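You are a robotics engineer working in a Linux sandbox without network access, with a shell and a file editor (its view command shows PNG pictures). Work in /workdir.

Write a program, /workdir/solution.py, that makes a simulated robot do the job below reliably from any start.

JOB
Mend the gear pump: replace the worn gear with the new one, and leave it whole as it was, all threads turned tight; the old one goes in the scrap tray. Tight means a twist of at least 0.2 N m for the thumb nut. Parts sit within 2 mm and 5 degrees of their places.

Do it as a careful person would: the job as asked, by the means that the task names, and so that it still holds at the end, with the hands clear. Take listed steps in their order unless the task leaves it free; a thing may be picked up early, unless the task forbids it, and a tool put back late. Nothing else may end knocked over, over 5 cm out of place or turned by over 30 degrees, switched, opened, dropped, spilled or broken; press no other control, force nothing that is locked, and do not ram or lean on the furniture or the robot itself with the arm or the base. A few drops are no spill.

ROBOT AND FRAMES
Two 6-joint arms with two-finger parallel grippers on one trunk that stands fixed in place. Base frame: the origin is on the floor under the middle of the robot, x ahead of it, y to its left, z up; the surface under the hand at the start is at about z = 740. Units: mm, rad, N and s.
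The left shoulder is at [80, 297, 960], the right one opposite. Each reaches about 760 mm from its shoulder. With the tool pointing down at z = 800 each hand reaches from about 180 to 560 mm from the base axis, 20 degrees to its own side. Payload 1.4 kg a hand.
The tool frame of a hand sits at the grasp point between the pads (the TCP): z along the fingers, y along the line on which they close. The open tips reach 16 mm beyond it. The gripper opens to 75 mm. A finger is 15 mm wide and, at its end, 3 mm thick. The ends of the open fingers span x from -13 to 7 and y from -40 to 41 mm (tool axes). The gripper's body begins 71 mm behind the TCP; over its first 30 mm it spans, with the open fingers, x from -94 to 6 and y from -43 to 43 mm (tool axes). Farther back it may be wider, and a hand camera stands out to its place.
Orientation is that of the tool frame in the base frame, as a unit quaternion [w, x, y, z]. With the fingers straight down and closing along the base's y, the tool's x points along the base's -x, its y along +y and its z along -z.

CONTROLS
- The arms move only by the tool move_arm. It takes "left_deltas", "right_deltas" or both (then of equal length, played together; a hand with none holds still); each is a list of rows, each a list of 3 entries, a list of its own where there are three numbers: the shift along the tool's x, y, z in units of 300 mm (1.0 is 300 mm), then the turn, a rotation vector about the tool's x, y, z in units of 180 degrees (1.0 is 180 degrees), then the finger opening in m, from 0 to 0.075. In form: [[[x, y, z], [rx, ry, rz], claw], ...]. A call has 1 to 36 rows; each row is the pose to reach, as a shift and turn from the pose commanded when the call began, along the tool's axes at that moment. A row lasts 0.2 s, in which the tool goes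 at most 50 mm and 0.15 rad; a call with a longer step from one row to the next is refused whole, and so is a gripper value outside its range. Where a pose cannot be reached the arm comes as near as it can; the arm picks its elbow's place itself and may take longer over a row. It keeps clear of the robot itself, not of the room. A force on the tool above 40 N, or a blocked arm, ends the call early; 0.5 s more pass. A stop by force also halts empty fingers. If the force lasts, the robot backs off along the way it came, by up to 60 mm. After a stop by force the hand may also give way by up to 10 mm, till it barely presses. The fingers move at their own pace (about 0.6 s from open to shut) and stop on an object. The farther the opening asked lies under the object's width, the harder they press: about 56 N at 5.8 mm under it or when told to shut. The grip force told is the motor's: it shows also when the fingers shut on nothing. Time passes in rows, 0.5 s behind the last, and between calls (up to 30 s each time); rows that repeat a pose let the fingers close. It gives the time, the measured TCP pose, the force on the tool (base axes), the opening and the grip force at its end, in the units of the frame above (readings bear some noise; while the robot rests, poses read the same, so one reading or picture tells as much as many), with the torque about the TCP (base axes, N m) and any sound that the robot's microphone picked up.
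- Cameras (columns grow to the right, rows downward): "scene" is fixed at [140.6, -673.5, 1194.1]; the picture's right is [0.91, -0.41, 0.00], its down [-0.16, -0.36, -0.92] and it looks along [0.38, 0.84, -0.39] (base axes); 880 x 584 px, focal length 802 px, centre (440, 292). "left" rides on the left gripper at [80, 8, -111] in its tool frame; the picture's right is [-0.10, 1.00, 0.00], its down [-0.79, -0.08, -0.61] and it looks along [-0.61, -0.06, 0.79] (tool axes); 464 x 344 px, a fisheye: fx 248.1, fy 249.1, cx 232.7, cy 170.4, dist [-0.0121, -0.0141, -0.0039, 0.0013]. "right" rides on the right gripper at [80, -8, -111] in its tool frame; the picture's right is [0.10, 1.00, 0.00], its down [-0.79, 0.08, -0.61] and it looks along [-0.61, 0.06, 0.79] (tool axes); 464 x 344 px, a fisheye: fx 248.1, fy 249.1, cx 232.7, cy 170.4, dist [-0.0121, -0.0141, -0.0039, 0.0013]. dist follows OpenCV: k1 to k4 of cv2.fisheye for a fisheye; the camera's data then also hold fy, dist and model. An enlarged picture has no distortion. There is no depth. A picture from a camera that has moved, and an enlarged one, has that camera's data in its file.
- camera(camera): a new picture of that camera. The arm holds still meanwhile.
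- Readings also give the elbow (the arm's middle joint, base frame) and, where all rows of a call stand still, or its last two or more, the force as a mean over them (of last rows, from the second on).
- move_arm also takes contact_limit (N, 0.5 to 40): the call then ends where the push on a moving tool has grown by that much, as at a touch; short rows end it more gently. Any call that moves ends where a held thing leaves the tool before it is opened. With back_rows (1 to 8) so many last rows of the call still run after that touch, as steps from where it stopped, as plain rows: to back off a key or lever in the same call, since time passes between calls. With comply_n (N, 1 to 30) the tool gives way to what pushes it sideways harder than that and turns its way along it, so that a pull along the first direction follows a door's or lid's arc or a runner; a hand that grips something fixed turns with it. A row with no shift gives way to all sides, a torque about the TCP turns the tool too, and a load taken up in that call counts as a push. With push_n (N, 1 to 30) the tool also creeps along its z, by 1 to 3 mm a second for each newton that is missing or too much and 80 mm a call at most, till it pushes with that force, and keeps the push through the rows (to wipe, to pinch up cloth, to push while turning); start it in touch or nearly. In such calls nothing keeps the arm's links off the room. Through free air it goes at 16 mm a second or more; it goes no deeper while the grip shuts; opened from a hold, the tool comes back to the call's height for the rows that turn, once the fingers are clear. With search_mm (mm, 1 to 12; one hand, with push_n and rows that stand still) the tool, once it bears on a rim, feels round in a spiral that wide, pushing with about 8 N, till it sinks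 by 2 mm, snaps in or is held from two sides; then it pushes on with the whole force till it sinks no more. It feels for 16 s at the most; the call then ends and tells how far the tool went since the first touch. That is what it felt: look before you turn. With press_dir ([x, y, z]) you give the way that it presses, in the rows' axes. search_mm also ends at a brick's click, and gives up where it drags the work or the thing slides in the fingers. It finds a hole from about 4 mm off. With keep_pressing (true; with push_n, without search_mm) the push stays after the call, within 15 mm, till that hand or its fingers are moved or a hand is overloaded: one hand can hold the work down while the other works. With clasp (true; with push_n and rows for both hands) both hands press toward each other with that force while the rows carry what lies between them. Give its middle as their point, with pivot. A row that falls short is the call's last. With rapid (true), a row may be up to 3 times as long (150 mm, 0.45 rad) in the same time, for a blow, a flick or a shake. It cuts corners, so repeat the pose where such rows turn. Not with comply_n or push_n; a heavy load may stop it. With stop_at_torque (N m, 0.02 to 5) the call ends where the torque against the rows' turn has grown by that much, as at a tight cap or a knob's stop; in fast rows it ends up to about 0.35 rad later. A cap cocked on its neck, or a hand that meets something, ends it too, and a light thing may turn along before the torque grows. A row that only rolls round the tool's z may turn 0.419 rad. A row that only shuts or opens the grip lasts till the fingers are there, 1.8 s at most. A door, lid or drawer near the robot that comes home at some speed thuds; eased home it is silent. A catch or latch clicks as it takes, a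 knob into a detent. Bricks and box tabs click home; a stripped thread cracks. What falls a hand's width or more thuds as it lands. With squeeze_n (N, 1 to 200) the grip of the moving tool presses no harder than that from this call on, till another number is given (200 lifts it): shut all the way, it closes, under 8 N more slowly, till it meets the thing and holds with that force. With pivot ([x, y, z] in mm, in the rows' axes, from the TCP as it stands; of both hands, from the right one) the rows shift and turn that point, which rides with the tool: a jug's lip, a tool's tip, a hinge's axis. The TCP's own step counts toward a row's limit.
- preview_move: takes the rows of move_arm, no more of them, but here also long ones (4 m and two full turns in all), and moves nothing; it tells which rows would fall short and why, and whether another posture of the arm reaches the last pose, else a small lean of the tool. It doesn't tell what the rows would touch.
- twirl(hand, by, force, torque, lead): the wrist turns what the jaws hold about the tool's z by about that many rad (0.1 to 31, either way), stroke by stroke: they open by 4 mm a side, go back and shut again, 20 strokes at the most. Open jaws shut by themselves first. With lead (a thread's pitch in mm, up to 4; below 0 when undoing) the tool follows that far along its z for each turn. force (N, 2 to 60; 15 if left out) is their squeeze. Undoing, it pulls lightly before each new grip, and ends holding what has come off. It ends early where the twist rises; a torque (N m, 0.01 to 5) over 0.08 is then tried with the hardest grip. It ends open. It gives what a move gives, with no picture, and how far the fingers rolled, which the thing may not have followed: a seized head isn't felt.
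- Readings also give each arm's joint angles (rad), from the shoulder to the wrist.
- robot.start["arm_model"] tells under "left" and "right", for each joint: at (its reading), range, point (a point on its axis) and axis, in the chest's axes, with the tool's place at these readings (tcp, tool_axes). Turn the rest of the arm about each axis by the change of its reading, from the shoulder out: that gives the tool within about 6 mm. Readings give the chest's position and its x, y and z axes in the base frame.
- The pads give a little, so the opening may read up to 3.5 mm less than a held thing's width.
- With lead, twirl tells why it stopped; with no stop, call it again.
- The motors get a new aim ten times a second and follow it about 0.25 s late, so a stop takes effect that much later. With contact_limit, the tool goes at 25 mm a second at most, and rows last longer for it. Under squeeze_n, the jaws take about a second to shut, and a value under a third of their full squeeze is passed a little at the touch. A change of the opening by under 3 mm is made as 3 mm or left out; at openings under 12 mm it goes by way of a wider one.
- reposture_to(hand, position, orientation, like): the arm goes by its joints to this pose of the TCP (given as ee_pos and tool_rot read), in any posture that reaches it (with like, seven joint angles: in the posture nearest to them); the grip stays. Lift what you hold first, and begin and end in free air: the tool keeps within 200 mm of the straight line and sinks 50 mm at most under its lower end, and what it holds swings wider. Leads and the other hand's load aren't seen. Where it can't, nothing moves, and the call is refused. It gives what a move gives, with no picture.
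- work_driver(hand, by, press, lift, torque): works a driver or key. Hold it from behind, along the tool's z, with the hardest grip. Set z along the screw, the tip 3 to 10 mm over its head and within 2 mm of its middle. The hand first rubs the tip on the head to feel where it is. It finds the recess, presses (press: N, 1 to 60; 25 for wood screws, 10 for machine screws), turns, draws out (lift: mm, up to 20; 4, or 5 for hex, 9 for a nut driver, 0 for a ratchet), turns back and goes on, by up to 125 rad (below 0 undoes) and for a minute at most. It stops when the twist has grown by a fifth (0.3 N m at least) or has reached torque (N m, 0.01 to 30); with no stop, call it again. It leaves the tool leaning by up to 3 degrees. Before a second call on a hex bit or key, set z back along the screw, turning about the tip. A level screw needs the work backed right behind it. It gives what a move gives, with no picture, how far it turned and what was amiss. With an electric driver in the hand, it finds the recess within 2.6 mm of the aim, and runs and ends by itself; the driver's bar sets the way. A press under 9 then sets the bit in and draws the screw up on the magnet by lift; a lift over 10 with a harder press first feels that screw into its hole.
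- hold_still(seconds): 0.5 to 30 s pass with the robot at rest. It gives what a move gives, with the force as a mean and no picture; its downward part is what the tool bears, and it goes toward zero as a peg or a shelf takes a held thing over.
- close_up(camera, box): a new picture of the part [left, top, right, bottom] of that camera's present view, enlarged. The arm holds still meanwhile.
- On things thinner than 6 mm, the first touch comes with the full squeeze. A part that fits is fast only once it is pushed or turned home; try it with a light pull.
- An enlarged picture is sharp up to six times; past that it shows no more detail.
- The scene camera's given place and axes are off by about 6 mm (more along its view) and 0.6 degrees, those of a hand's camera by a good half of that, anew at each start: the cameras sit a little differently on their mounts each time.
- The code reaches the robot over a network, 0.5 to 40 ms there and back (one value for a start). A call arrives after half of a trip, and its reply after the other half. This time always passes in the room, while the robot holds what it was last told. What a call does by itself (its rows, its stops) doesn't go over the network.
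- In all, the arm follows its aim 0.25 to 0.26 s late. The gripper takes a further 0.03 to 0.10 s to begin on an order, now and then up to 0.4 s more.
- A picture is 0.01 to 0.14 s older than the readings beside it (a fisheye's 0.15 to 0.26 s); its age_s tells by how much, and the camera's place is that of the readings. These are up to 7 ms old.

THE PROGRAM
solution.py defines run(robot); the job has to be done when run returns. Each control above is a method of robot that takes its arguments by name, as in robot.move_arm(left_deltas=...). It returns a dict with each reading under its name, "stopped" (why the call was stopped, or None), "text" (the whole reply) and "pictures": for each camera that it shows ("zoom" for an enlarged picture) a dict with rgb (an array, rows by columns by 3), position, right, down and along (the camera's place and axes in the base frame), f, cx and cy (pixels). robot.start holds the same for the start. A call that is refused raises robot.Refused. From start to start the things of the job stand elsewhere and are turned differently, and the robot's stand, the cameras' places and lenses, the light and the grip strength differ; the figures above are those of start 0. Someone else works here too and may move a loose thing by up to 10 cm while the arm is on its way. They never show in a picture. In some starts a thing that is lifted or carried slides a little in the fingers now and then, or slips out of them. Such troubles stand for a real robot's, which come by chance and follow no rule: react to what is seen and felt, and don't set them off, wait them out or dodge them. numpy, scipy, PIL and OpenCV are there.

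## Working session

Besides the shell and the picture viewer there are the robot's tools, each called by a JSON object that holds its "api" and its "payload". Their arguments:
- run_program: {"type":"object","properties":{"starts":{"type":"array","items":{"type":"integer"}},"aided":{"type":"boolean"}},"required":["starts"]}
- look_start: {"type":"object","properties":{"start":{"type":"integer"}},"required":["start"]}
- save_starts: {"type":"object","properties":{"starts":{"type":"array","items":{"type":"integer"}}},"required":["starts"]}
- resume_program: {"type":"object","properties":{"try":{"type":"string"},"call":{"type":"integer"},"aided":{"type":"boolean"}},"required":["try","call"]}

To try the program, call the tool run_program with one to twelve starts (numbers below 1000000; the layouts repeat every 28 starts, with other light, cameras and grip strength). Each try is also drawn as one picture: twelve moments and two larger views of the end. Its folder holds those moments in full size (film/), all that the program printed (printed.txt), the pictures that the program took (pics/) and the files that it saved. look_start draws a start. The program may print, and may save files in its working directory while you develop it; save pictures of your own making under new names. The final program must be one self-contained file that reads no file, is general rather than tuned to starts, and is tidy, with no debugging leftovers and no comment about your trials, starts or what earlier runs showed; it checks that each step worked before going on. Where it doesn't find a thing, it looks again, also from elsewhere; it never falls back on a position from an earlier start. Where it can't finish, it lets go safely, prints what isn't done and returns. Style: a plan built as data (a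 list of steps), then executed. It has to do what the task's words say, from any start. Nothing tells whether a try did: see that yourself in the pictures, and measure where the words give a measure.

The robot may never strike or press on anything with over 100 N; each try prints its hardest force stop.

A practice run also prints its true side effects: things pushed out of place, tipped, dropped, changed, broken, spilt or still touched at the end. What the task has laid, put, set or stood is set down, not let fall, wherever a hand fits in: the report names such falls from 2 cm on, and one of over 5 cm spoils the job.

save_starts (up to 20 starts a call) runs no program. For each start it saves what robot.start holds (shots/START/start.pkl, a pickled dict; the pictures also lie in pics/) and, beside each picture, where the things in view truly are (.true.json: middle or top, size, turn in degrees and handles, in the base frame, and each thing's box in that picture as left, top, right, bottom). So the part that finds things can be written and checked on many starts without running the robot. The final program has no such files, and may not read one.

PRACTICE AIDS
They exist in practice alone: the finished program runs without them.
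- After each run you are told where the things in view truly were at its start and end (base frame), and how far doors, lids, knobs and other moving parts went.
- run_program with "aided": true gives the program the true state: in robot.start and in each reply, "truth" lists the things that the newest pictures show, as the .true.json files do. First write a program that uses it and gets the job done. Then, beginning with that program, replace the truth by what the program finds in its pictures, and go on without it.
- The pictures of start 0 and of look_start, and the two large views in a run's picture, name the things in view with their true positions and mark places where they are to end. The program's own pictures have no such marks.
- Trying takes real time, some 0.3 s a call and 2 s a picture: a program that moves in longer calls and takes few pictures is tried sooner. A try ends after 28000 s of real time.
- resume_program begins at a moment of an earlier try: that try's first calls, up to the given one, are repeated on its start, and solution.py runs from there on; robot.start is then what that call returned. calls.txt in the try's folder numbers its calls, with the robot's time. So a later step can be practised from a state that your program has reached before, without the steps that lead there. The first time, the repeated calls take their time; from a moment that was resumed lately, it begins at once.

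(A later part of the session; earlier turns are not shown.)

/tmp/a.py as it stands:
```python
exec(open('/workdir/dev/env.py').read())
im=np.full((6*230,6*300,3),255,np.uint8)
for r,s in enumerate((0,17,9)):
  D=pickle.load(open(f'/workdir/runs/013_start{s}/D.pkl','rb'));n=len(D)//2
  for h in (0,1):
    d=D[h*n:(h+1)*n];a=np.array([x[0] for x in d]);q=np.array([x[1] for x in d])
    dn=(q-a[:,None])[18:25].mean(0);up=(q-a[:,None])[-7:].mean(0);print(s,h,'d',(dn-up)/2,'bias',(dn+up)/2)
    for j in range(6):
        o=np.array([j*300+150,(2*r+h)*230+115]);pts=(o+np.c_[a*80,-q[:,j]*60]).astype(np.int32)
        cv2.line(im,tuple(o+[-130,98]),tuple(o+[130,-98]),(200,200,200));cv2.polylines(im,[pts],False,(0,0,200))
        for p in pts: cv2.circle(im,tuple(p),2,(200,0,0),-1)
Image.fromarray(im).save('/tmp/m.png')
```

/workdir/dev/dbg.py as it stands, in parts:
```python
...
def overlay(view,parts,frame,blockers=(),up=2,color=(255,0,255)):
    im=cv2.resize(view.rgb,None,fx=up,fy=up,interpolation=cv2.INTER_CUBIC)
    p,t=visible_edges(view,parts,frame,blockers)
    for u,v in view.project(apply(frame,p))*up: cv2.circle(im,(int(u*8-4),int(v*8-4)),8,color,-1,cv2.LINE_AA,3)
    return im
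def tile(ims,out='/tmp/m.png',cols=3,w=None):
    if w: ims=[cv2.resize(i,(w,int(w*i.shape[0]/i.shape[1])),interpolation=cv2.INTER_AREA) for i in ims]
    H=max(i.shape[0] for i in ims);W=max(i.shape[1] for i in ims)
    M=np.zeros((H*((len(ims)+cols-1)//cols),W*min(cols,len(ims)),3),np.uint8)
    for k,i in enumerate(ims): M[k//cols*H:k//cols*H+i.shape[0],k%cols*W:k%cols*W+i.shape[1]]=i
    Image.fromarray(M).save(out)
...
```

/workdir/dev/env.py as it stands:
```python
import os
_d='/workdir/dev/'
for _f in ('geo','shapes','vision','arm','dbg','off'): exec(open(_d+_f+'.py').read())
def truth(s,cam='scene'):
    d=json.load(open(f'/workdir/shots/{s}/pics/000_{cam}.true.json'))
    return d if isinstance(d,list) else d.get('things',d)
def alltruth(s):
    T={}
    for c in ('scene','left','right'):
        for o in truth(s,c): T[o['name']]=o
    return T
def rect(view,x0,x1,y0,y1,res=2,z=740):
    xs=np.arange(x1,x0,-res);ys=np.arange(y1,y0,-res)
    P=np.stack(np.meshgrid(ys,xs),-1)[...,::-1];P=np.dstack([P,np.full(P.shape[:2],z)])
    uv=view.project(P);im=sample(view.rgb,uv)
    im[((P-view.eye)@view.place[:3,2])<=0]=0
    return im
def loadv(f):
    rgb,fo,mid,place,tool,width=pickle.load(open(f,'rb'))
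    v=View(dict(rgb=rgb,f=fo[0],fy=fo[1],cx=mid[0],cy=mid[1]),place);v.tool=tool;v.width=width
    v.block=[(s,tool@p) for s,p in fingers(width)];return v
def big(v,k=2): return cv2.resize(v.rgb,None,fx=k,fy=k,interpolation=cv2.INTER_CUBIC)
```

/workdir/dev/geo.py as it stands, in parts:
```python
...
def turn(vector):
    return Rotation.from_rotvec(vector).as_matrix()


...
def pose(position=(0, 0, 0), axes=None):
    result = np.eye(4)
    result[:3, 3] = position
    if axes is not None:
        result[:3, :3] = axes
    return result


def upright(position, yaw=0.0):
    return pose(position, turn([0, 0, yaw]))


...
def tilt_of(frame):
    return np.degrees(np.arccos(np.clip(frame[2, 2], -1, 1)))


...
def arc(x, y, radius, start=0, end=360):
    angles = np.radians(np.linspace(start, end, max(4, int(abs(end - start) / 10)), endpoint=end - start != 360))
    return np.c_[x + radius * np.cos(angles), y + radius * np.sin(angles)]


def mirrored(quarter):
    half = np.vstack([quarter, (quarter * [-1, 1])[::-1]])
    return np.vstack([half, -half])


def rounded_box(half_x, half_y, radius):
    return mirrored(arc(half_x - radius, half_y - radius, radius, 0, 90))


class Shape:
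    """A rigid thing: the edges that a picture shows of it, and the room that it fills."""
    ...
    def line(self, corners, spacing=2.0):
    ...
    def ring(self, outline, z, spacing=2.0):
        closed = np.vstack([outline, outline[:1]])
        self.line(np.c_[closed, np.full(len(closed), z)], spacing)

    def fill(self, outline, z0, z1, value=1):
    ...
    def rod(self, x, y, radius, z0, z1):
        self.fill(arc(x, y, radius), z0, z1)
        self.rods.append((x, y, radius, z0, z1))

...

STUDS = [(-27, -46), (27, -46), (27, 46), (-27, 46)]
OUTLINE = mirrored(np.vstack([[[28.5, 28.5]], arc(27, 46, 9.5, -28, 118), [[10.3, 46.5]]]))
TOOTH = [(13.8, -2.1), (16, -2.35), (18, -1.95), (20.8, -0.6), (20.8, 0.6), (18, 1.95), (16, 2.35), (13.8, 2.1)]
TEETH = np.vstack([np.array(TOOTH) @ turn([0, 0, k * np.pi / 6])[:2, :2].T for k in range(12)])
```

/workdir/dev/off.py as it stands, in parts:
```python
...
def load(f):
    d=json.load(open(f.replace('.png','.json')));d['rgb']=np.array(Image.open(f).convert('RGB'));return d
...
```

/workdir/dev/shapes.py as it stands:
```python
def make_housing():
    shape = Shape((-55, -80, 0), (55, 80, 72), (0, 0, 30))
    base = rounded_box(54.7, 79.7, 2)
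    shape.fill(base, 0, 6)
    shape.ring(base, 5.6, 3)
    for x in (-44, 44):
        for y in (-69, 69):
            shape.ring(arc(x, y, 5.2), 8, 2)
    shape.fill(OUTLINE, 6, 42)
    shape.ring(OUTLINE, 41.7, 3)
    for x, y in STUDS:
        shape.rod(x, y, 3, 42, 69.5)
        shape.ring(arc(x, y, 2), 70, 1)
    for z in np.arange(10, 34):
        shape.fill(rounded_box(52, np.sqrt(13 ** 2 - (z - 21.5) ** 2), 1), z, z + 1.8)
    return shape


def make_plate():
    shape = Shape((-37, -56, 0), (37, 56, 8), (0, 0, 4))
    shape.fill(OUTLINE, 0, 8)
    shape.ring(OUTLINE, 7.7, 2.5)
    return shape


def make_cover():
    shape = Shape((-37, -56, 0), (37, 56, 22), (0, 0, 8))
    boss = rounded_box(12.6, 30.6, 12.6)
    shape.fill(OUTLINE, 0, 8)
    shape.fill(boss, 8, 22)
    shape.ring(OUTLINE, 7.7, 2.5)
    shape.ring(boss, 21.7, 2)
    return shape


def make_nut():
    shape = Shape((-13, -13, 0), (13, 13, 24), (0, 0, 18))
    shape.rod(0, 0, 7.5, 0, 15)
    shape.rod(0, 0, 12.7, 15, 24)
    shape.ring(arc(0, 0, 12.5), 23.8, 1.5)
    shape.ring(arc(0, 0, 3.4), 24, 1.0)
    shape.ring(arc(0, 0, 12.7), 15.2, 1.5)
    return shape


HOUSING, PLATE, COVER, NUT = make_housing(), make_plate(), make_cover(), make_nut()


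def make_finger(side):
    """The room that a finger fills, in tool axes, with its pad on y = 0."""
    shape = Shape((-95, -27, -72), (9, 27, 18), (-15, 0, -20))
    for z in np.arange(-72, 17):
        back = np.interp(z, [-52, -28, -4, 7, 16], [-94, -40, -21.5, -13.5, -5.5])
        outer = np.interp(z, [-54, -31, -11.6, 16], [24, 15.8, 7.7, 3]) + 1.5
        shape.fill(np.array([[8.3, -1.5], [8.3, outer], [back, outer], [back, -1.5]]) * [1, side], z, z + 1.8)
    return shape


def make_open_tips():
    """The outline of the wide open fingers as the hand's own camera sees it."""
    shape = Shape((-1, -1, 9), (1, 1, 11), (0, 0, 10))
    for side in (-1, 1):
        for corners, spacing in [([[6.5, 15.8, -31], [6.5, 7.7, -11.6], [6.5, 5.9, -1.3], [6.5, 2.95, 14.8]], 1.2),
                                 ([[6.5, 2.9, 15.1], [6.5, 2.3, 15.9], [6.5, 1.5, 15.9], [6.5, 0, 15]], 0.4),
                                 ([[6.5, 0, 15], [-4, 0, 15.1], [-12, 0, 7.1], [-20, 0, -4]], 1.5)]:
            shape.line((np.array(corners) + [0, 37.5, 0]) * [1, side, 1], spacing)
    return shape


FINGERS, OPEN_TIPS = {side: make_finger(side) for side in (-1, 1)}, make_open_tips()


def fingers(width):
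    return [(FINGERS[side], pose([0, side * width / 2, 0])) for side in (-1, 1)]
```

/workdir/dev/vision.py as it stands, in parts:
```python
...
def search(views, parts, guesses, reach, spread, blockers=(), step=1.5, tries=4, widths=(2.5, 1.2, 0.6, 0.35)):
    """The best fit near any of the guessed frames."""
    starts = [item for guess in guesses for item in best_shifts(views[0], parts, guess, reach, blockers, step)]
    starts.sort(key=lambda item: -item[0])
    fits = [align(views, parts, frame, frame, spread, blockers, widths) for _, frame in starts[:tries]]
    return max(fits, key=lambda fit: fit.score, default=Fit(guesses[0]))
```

View /tmp/m.png

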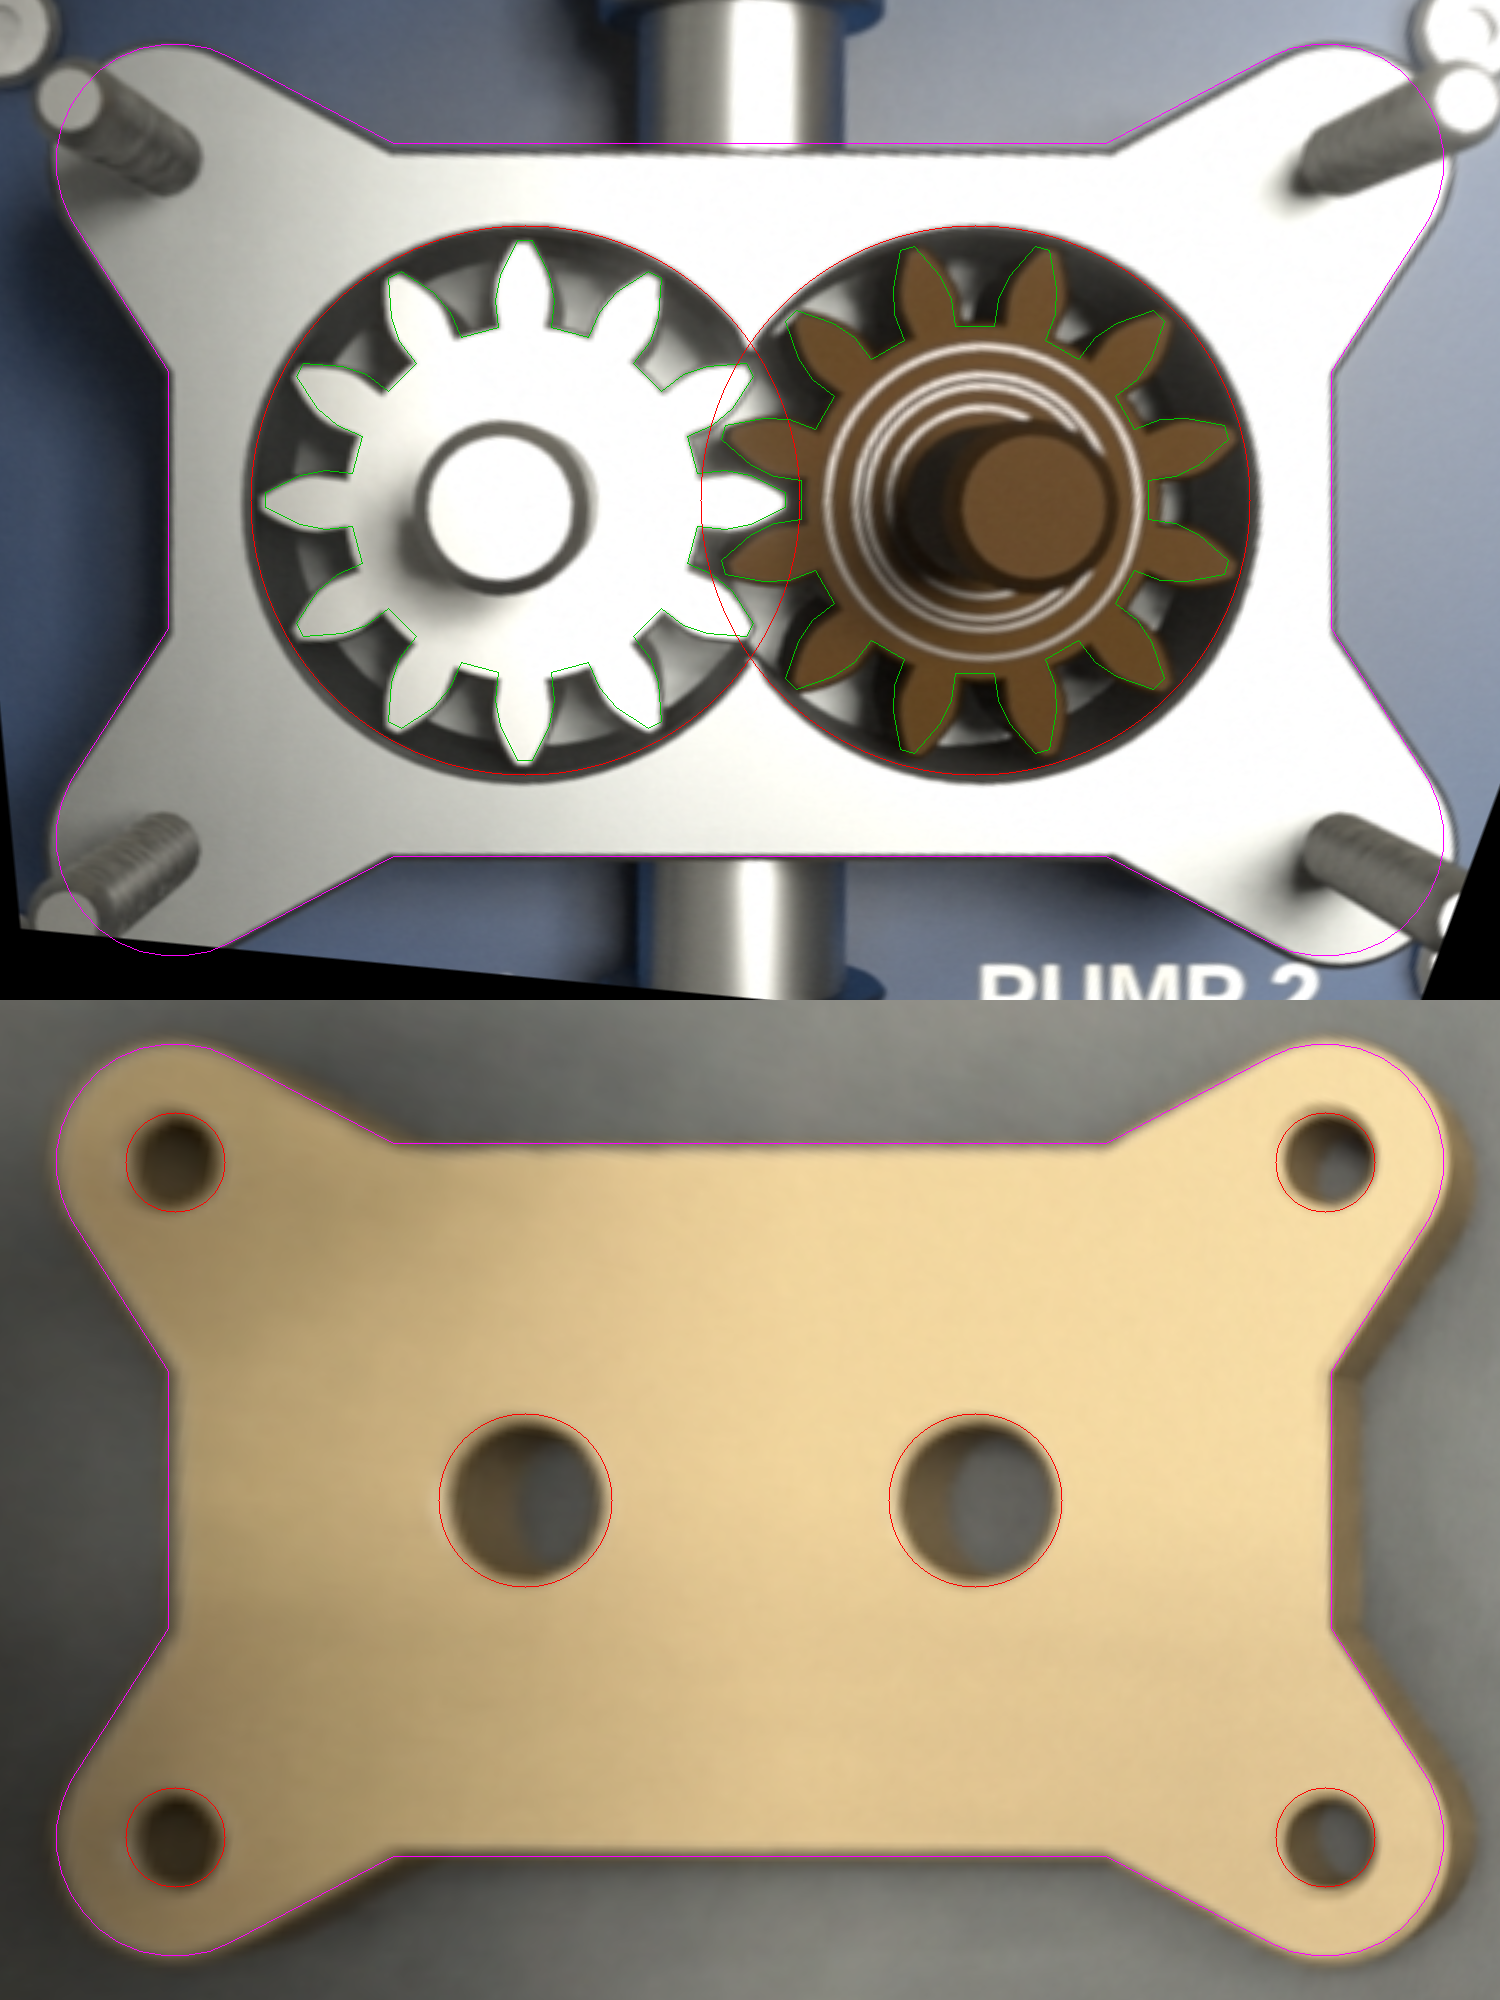

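```bash
cd /workdir; sed -i 's/(0,17,9)/(0,9)/; s/6\*230/4*230/' /tmp/a.py; python3 /tmp/a.py; python3 -c "
import pickle,numpy as np
np.set_printoptions(precision=2,suppress=True,linewidth=200)
D=pickle.load(open('/workdir/runs/013_start0/D.pkl','rb'))
for d in D[48+6:48+14]+D[48+22:48+32]: print(round(d[0],1),d[1],d[2][[0,1,3,4,5,6]]-D[48][2][[0,1,3,4,5,6]],d[3],d[4])"
```

```text
0 0 d [ 0.13  0.28 -0.02  0.2   0.16  0.19] bias [-0.01  0.08  0.05  0.1  -0.08 -0.2 ]
0 1 d [ 0.12  0.31  0.12 -0.    0.27  0.08] bias [ 0.03  0.17  0.1   0.09 -0.07 -0.08]
9 0 d [0.09 0.32 0.01 0.21 0.21 0.07] bias [ 0.05 -0.14  0.23  0.    0.05  0.02]
9 1 d [ 0.13  0.38 -0.02  0.07  0.28  0.11] bias [ 0.04 -0.02  0.03  0.17  0.17 -0.05]
1.4 [1.46 1.01 1.44 1.26 0.93 1.26] [-1.2   1.32  1.03  1.38  0.8  -1.32] [ 1.5 -0.4  0.7] [-0.04  0.   -0.02]
1.6 [1.63 1.13 1.85 1.3  1.03 1.45] [-1.32  1.55  1.32  1.38  1.09 -1.49] [ 5.4 -0.4  1.5] [-0.03  0.06  0.03]
1.4 [1.47 1.24 1.68 1.47 1.07 1.42] [-1.2   1.72  1.15  1.72  0.97 -1.38] [-2.4 -1.1 -0.7] [-0.02 -0.01 -0.02]
1.2 [1.23 1.36 1.34 1.47 1.08 1.41] [-0.97  1.72  0.92  1.6   1.09 -1.38] [-4.3  0.  -1.6] [-0.02  0.02 -0.01]
1.0 [1.19 1.43 0.73 1.55 0.85 1.22] [-0.92  1.72  0.34  1.6   0.8  -1.32] [-9.1 -0.7 -2.1] [ 0.02 -0.06 -0.04]
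0.8 [0.82 1.09 1.09 0.84 1.   0.98] [-0.57  1.43  0.52  1.09  0.8  -0.97] [3.3 0.3 1.4] [ 0.04  0.07 -0.05]
0.6 [0.78 1.11 0.27 1.2  0.65 0.88] [-0.52  1.43 -0.17  1.38  0.52 -0.92] [-2.8  0.6 -2. ] [-0.01 -0.03 -0.03]
0.4 [ 0.54  0.95 -0.    0.95  0.55  0.63] [-0.17  1.15 -0.29  1.09  0.52 -0.69] [7.3 0.9 1.1] [-0.03  0.07 -0.03]
-1.4 [-1.21 -0.7  -1.21 -1.19 -1.35 -1.53] [ 1.49 -0.46 -1.49 -1.09 -1.43  1.49] [-5.   0.3 -2.7] [ 0.05 -0.05  0.03]
-1.6 [-1.39 -1.11 -1.26 -1.65 -1.38 -1.61] [ 1.72 -0.8  -1.66 -1.49 -1.32  1.72] [-0.4 -0.3 -0.8] [-0.01  0.02  0.  ]
-1.5 [-1.37 -1.41 -0.97 -1.86 -1.41 -1.47] [ 1.6  -0.97 -1.49 -1.83 -1.49  1.49] [-0.6 -0.6  0. ] [ 0.02 -0.02  0.04]
-1.4 [-1.35 -1.41 -0.91 -1.82 -1.28 -1.56] [ 1.6  -0.97 -1.49 -1.6  -1.43  1.6 ] [1.1 0.9 0.2] [ 0.01  0.   -0.04]
-1.3 [-1.3  -1.41 -0.94 -1.79 -1.29 -1.51] [ 1.49 -0.97 -1.49 -1.6  -1.43  1.6 ] [0.6 0.1 0.6] [ 0.   -0.02  0.03]
-1.2 [-1.24 -1.24 -1.22 -1.22 -1.26 -1.55] [ 1.49 -0.97 -1.49 -1.32 -1.43  1.6 ] [-0.2 -0.3 -0.2] [ 0.   -0.02  0.01]
-1.1 [-1.13 -1.32 -0.97 -1.38 -1.29 -1.45] [ 1.43 -0.97 -1.38 -1.2  -1.43  1.49] [-1.4  0.5  0.2] [-0.05  0.04  0.01]
-1.0 [-1.21 -1.32 -0.76 -1.02 -1.12 -1.5 ] [ 1.49 -0.86 -1.38 -0.8  -1.2   1.43] [4.5 0.4 1.4] [-0.03  0.03 -0.02]
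-0.9 [-0.99 -1.2  -0.87 -1.02 -1.18 -1.28] [ 1.32 -0.86 -1.26 -0.8  -1.2   1.32] [ 1.3 -0.2  1.1] [-0.04 -0.03  0.01]
-0.8 [-1.07 -0.86 -0.88 -0.55 -1.01 -1.22] [ 1.32 -0.57 -1.2  -0.52 -1.09  1.2 ] [3.6 0.8 0.6] [ 0.05 -0.01 -0.02]
```

View /tmp/m.png

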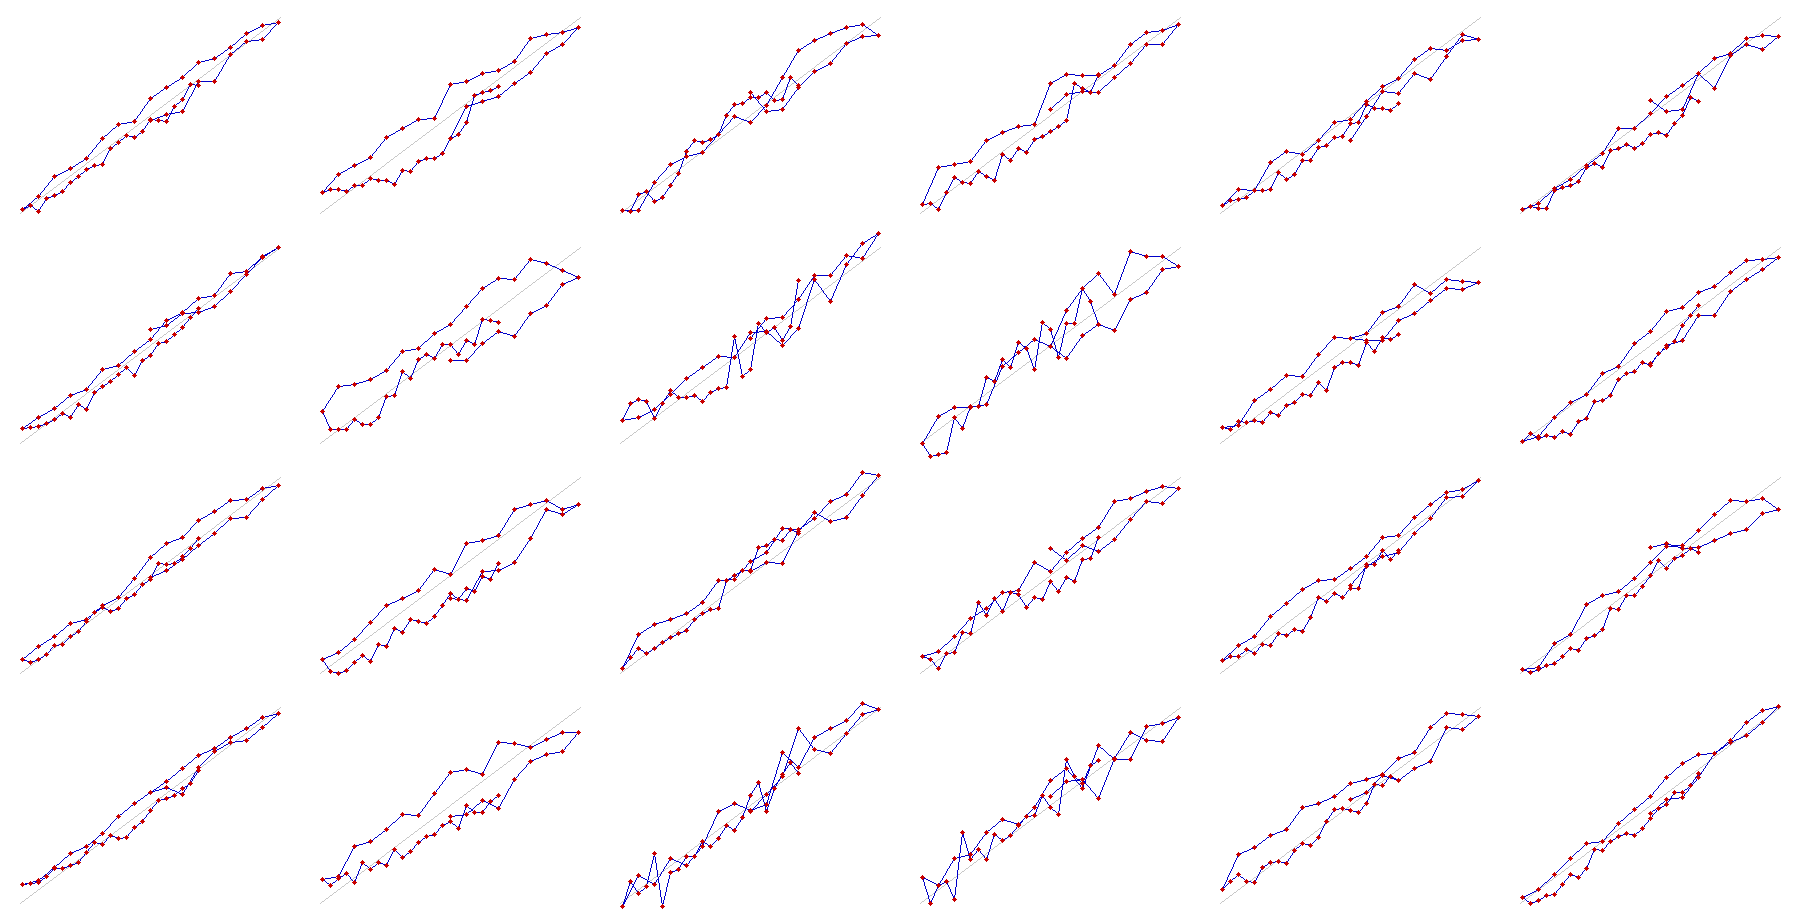

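```bash
cd /workdir; python3 - <<'E'
s=open('dev/geo.py').read()
a=s.index('STUDS =')
s=s[:a]+'''STUDS = [(-27, -46), (27, -46), (27, 46), (-27, 46)]
BORES = [(0, -18), (0, 18)]
OUTLINE = mirrored(np.vstack([[[28.0, 28.5]], arc(27, 46, 9.5, -28, 118), [[10.3, 46.1]]]))
TOOTH = [(13.8, -2.1), (16, -2.35), (18, -1.95), (20.9, -0.6), (20.9, 0.6), (18, 1.95), (16, 2.35), (13.8, 2.1)]
TEETH = np.vstack([np.array(TOOTH) @ turn([0, 0, k * np.pi / 6])[:2, :2].T for k in range(12)])
'''
open('dev/geo.py','w').write(s)
s=open('dev/shapes.py').read()
s=s.replace('''    for z in np.arange(10, 34):''','''    for x, y in BORES:
        shape.fill(arc(x, y, 22), 22, 42, 0)
        pocket = arc(x, y, 22.1, -54.5, 234.5) * [1, 1] if y > 0 else arc(x, y, 22.1, 125.5, 414.5)
        shape.line(np.c_[pocket, np.full(len(pocket), 41.9)], 2.5)
    for z in np.arange(10, 34):''')
s=s.replace('''        shape.fill(rounded_box(52, np.sqrt(13 ** 2 - (z - 21.5) ** 2), 1), z, z + 1.8)''','''        for side in (-1, 1):
            shape.fill(rounded_box(12, np.sqrt(13 ** 2 - (z - 21.5) ** 2), 1) + [40 * side, 0], z, z + 1.8)''')
s=s.replace(' * [1, 1] if y > 0',' if y > 0')
s=s.replace('''    shape.ring(OUTLINE, 7.7, 2.5)
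    return shape


def make_cover''','''    shape.ring(OUTLINE, 7.7, 2.5)
    for (x, y), radius in [(stud, 3.7) for stud in STUDS] + [(bore, 6.4) for bore in BORES]:
        shape.fill(arc(x, y, radius), 0, 8, 0)
        shape.ring(arc(x, y, radius), 7.8, 1.2)
    return shape


def make_cover''')
s=s.replace('''    shape.ring(boss, 21.7, 2)
''','''    shape.ring(boss, 21.7, 2)
    for x, y in STUDS:
        shape.fill(arc(x, y, 3.7), 0, 8, 0)
        shape.ring(arc(x, y, 3.9), 7.8, 1.2)
''')
s=s.replace('''    shape.ring(arc(0, 0, 12.7), 15.2, 1.5)
    return shape
''','''    shape.ring(arc(0, 0, 12.7), 15.2, 1.5)
    shape.ring(arc(0, 0, 7.4), 0.3, 1.0)
    return shape


def make_gear():
    shape = Shape((-22, -22, 0), (22, 22, 55), (0, 0, 24))
    shape.fill(TEETH, 11, 31)
    shape.rod(0, 0, 6, 0, 11)
    shape.rod(0, 0, 6, 31, 54)
    for z in (11.1, 30.9):
        shape.ring(TEETH, z, 1.8)
    for z, radius in ((0.5, 5.6), (11, 6), (31, 6), (54.6, 5.6)):
        shape.ring(arc(0, 0, radius), z, 1.2)
    for x, y in arc(0, 0, 20.9)[::3]:
        shape.line([[x, y, 12], [x, y, 30]], 3)
    return shape


def make_tray():
    shape = Shape((-66, -51, 0), (66, 51, 28), (0, 0, 20))
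    outer, inner = rounded_box(64.7, 49.7, 12), rounded_box(62.2, 47.2, 9.5)
    shape.fill(outer, 0, 28)
    shape.fill(inner, 4, 28, 0)
    for outline, z in ((outer, 27.6), (inner, 27.6), (outer, 0.8)):
        shape.ring(outline, z, 3)
    return shape


def make_holder():
    shape = Shape((-96, -26, 0), (96, 26, 18), (0, 0, 12))
    outline = rounded_box(94.8, 24.8, 4)
    shape.fill(outline, 0, 18)
    for z in (0.4, 17.7):
        shape.ring(outline, z, 3)
    for x in (-70, 0, 70):
        shape.ring(arc(x, 0, 7), 18, 2)
    return shape
''')
s=s.replace('''HOUSING, PLATE, COVER, NUT = make_housing(), make_plate(), make_cover(), make_nut()''','''HOUSING, PLATE, COVER, NUT = make_housing(), make_plate(), make_cover(), make_nut()
GEAR, TRAY, HOLDER = make_gear(), make_tray(), make_holder()''')
open('dev/shapes.py','w').write(s)
E
cat > /tmp/a.py <<'E'
exec(open('/workdir/dev/env.py').read())
P=pose([438,230,740]);ims=[]
IN=[(HOUSING,pose()),(GEAR,upright([0,18,11],0)),(GEAR,upright([0,-18,11],np.pi/12))]
for f,parts,g in (('v018in',IN,P),('v020in',IN,P),('v013plate',IN+[(PLATE,pose([0,0,42]))],P),('v015plateheld',[(PLATE,pose())],pose([438,458,750])),('v008coverheld',[(COVER,pose())],pose([333,455,742])),('v004held',[(NUT,pose())],pose([409,272,847]))):
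    v=loadv(f'/workdir/runs/011_start0/{f}.pkl')
    fit=search([v],parts,[g],6,[5,5,5,3,3,3],v.block,widths=(3,2,1.2,.6,.35));print(f,fit.score,fit.count,fit.frame[:3,3],tilt_of(fit.frame))
    ims.append(overlay(v,parts,fit.frame,v.block))
tile(ims,cols=3,w=620)
E
python3 /tmp/a.py
```

```text
v018in 0.6381793682195103 946 [438.08 229.31 739.92] 0.3070326859501993
v020in 0.6611380143707523 836 [437.3  229.71 740.55] 0.33633988905883005
v013plate 0.671732945873453 710 [438.17 229.24 740.31] 0.23585619421780854
v015plateheld 0.8367541517105787 254 [436.73 459.79 756.68] 0.6966311586035695
v008coverheld 0.6496159031143323 185 [331.52 458.41 742.77] 2.3935096577220767
v004held 0.733137982199624 115 [408.74 274.48 845.79] 0.7386877559314888
```

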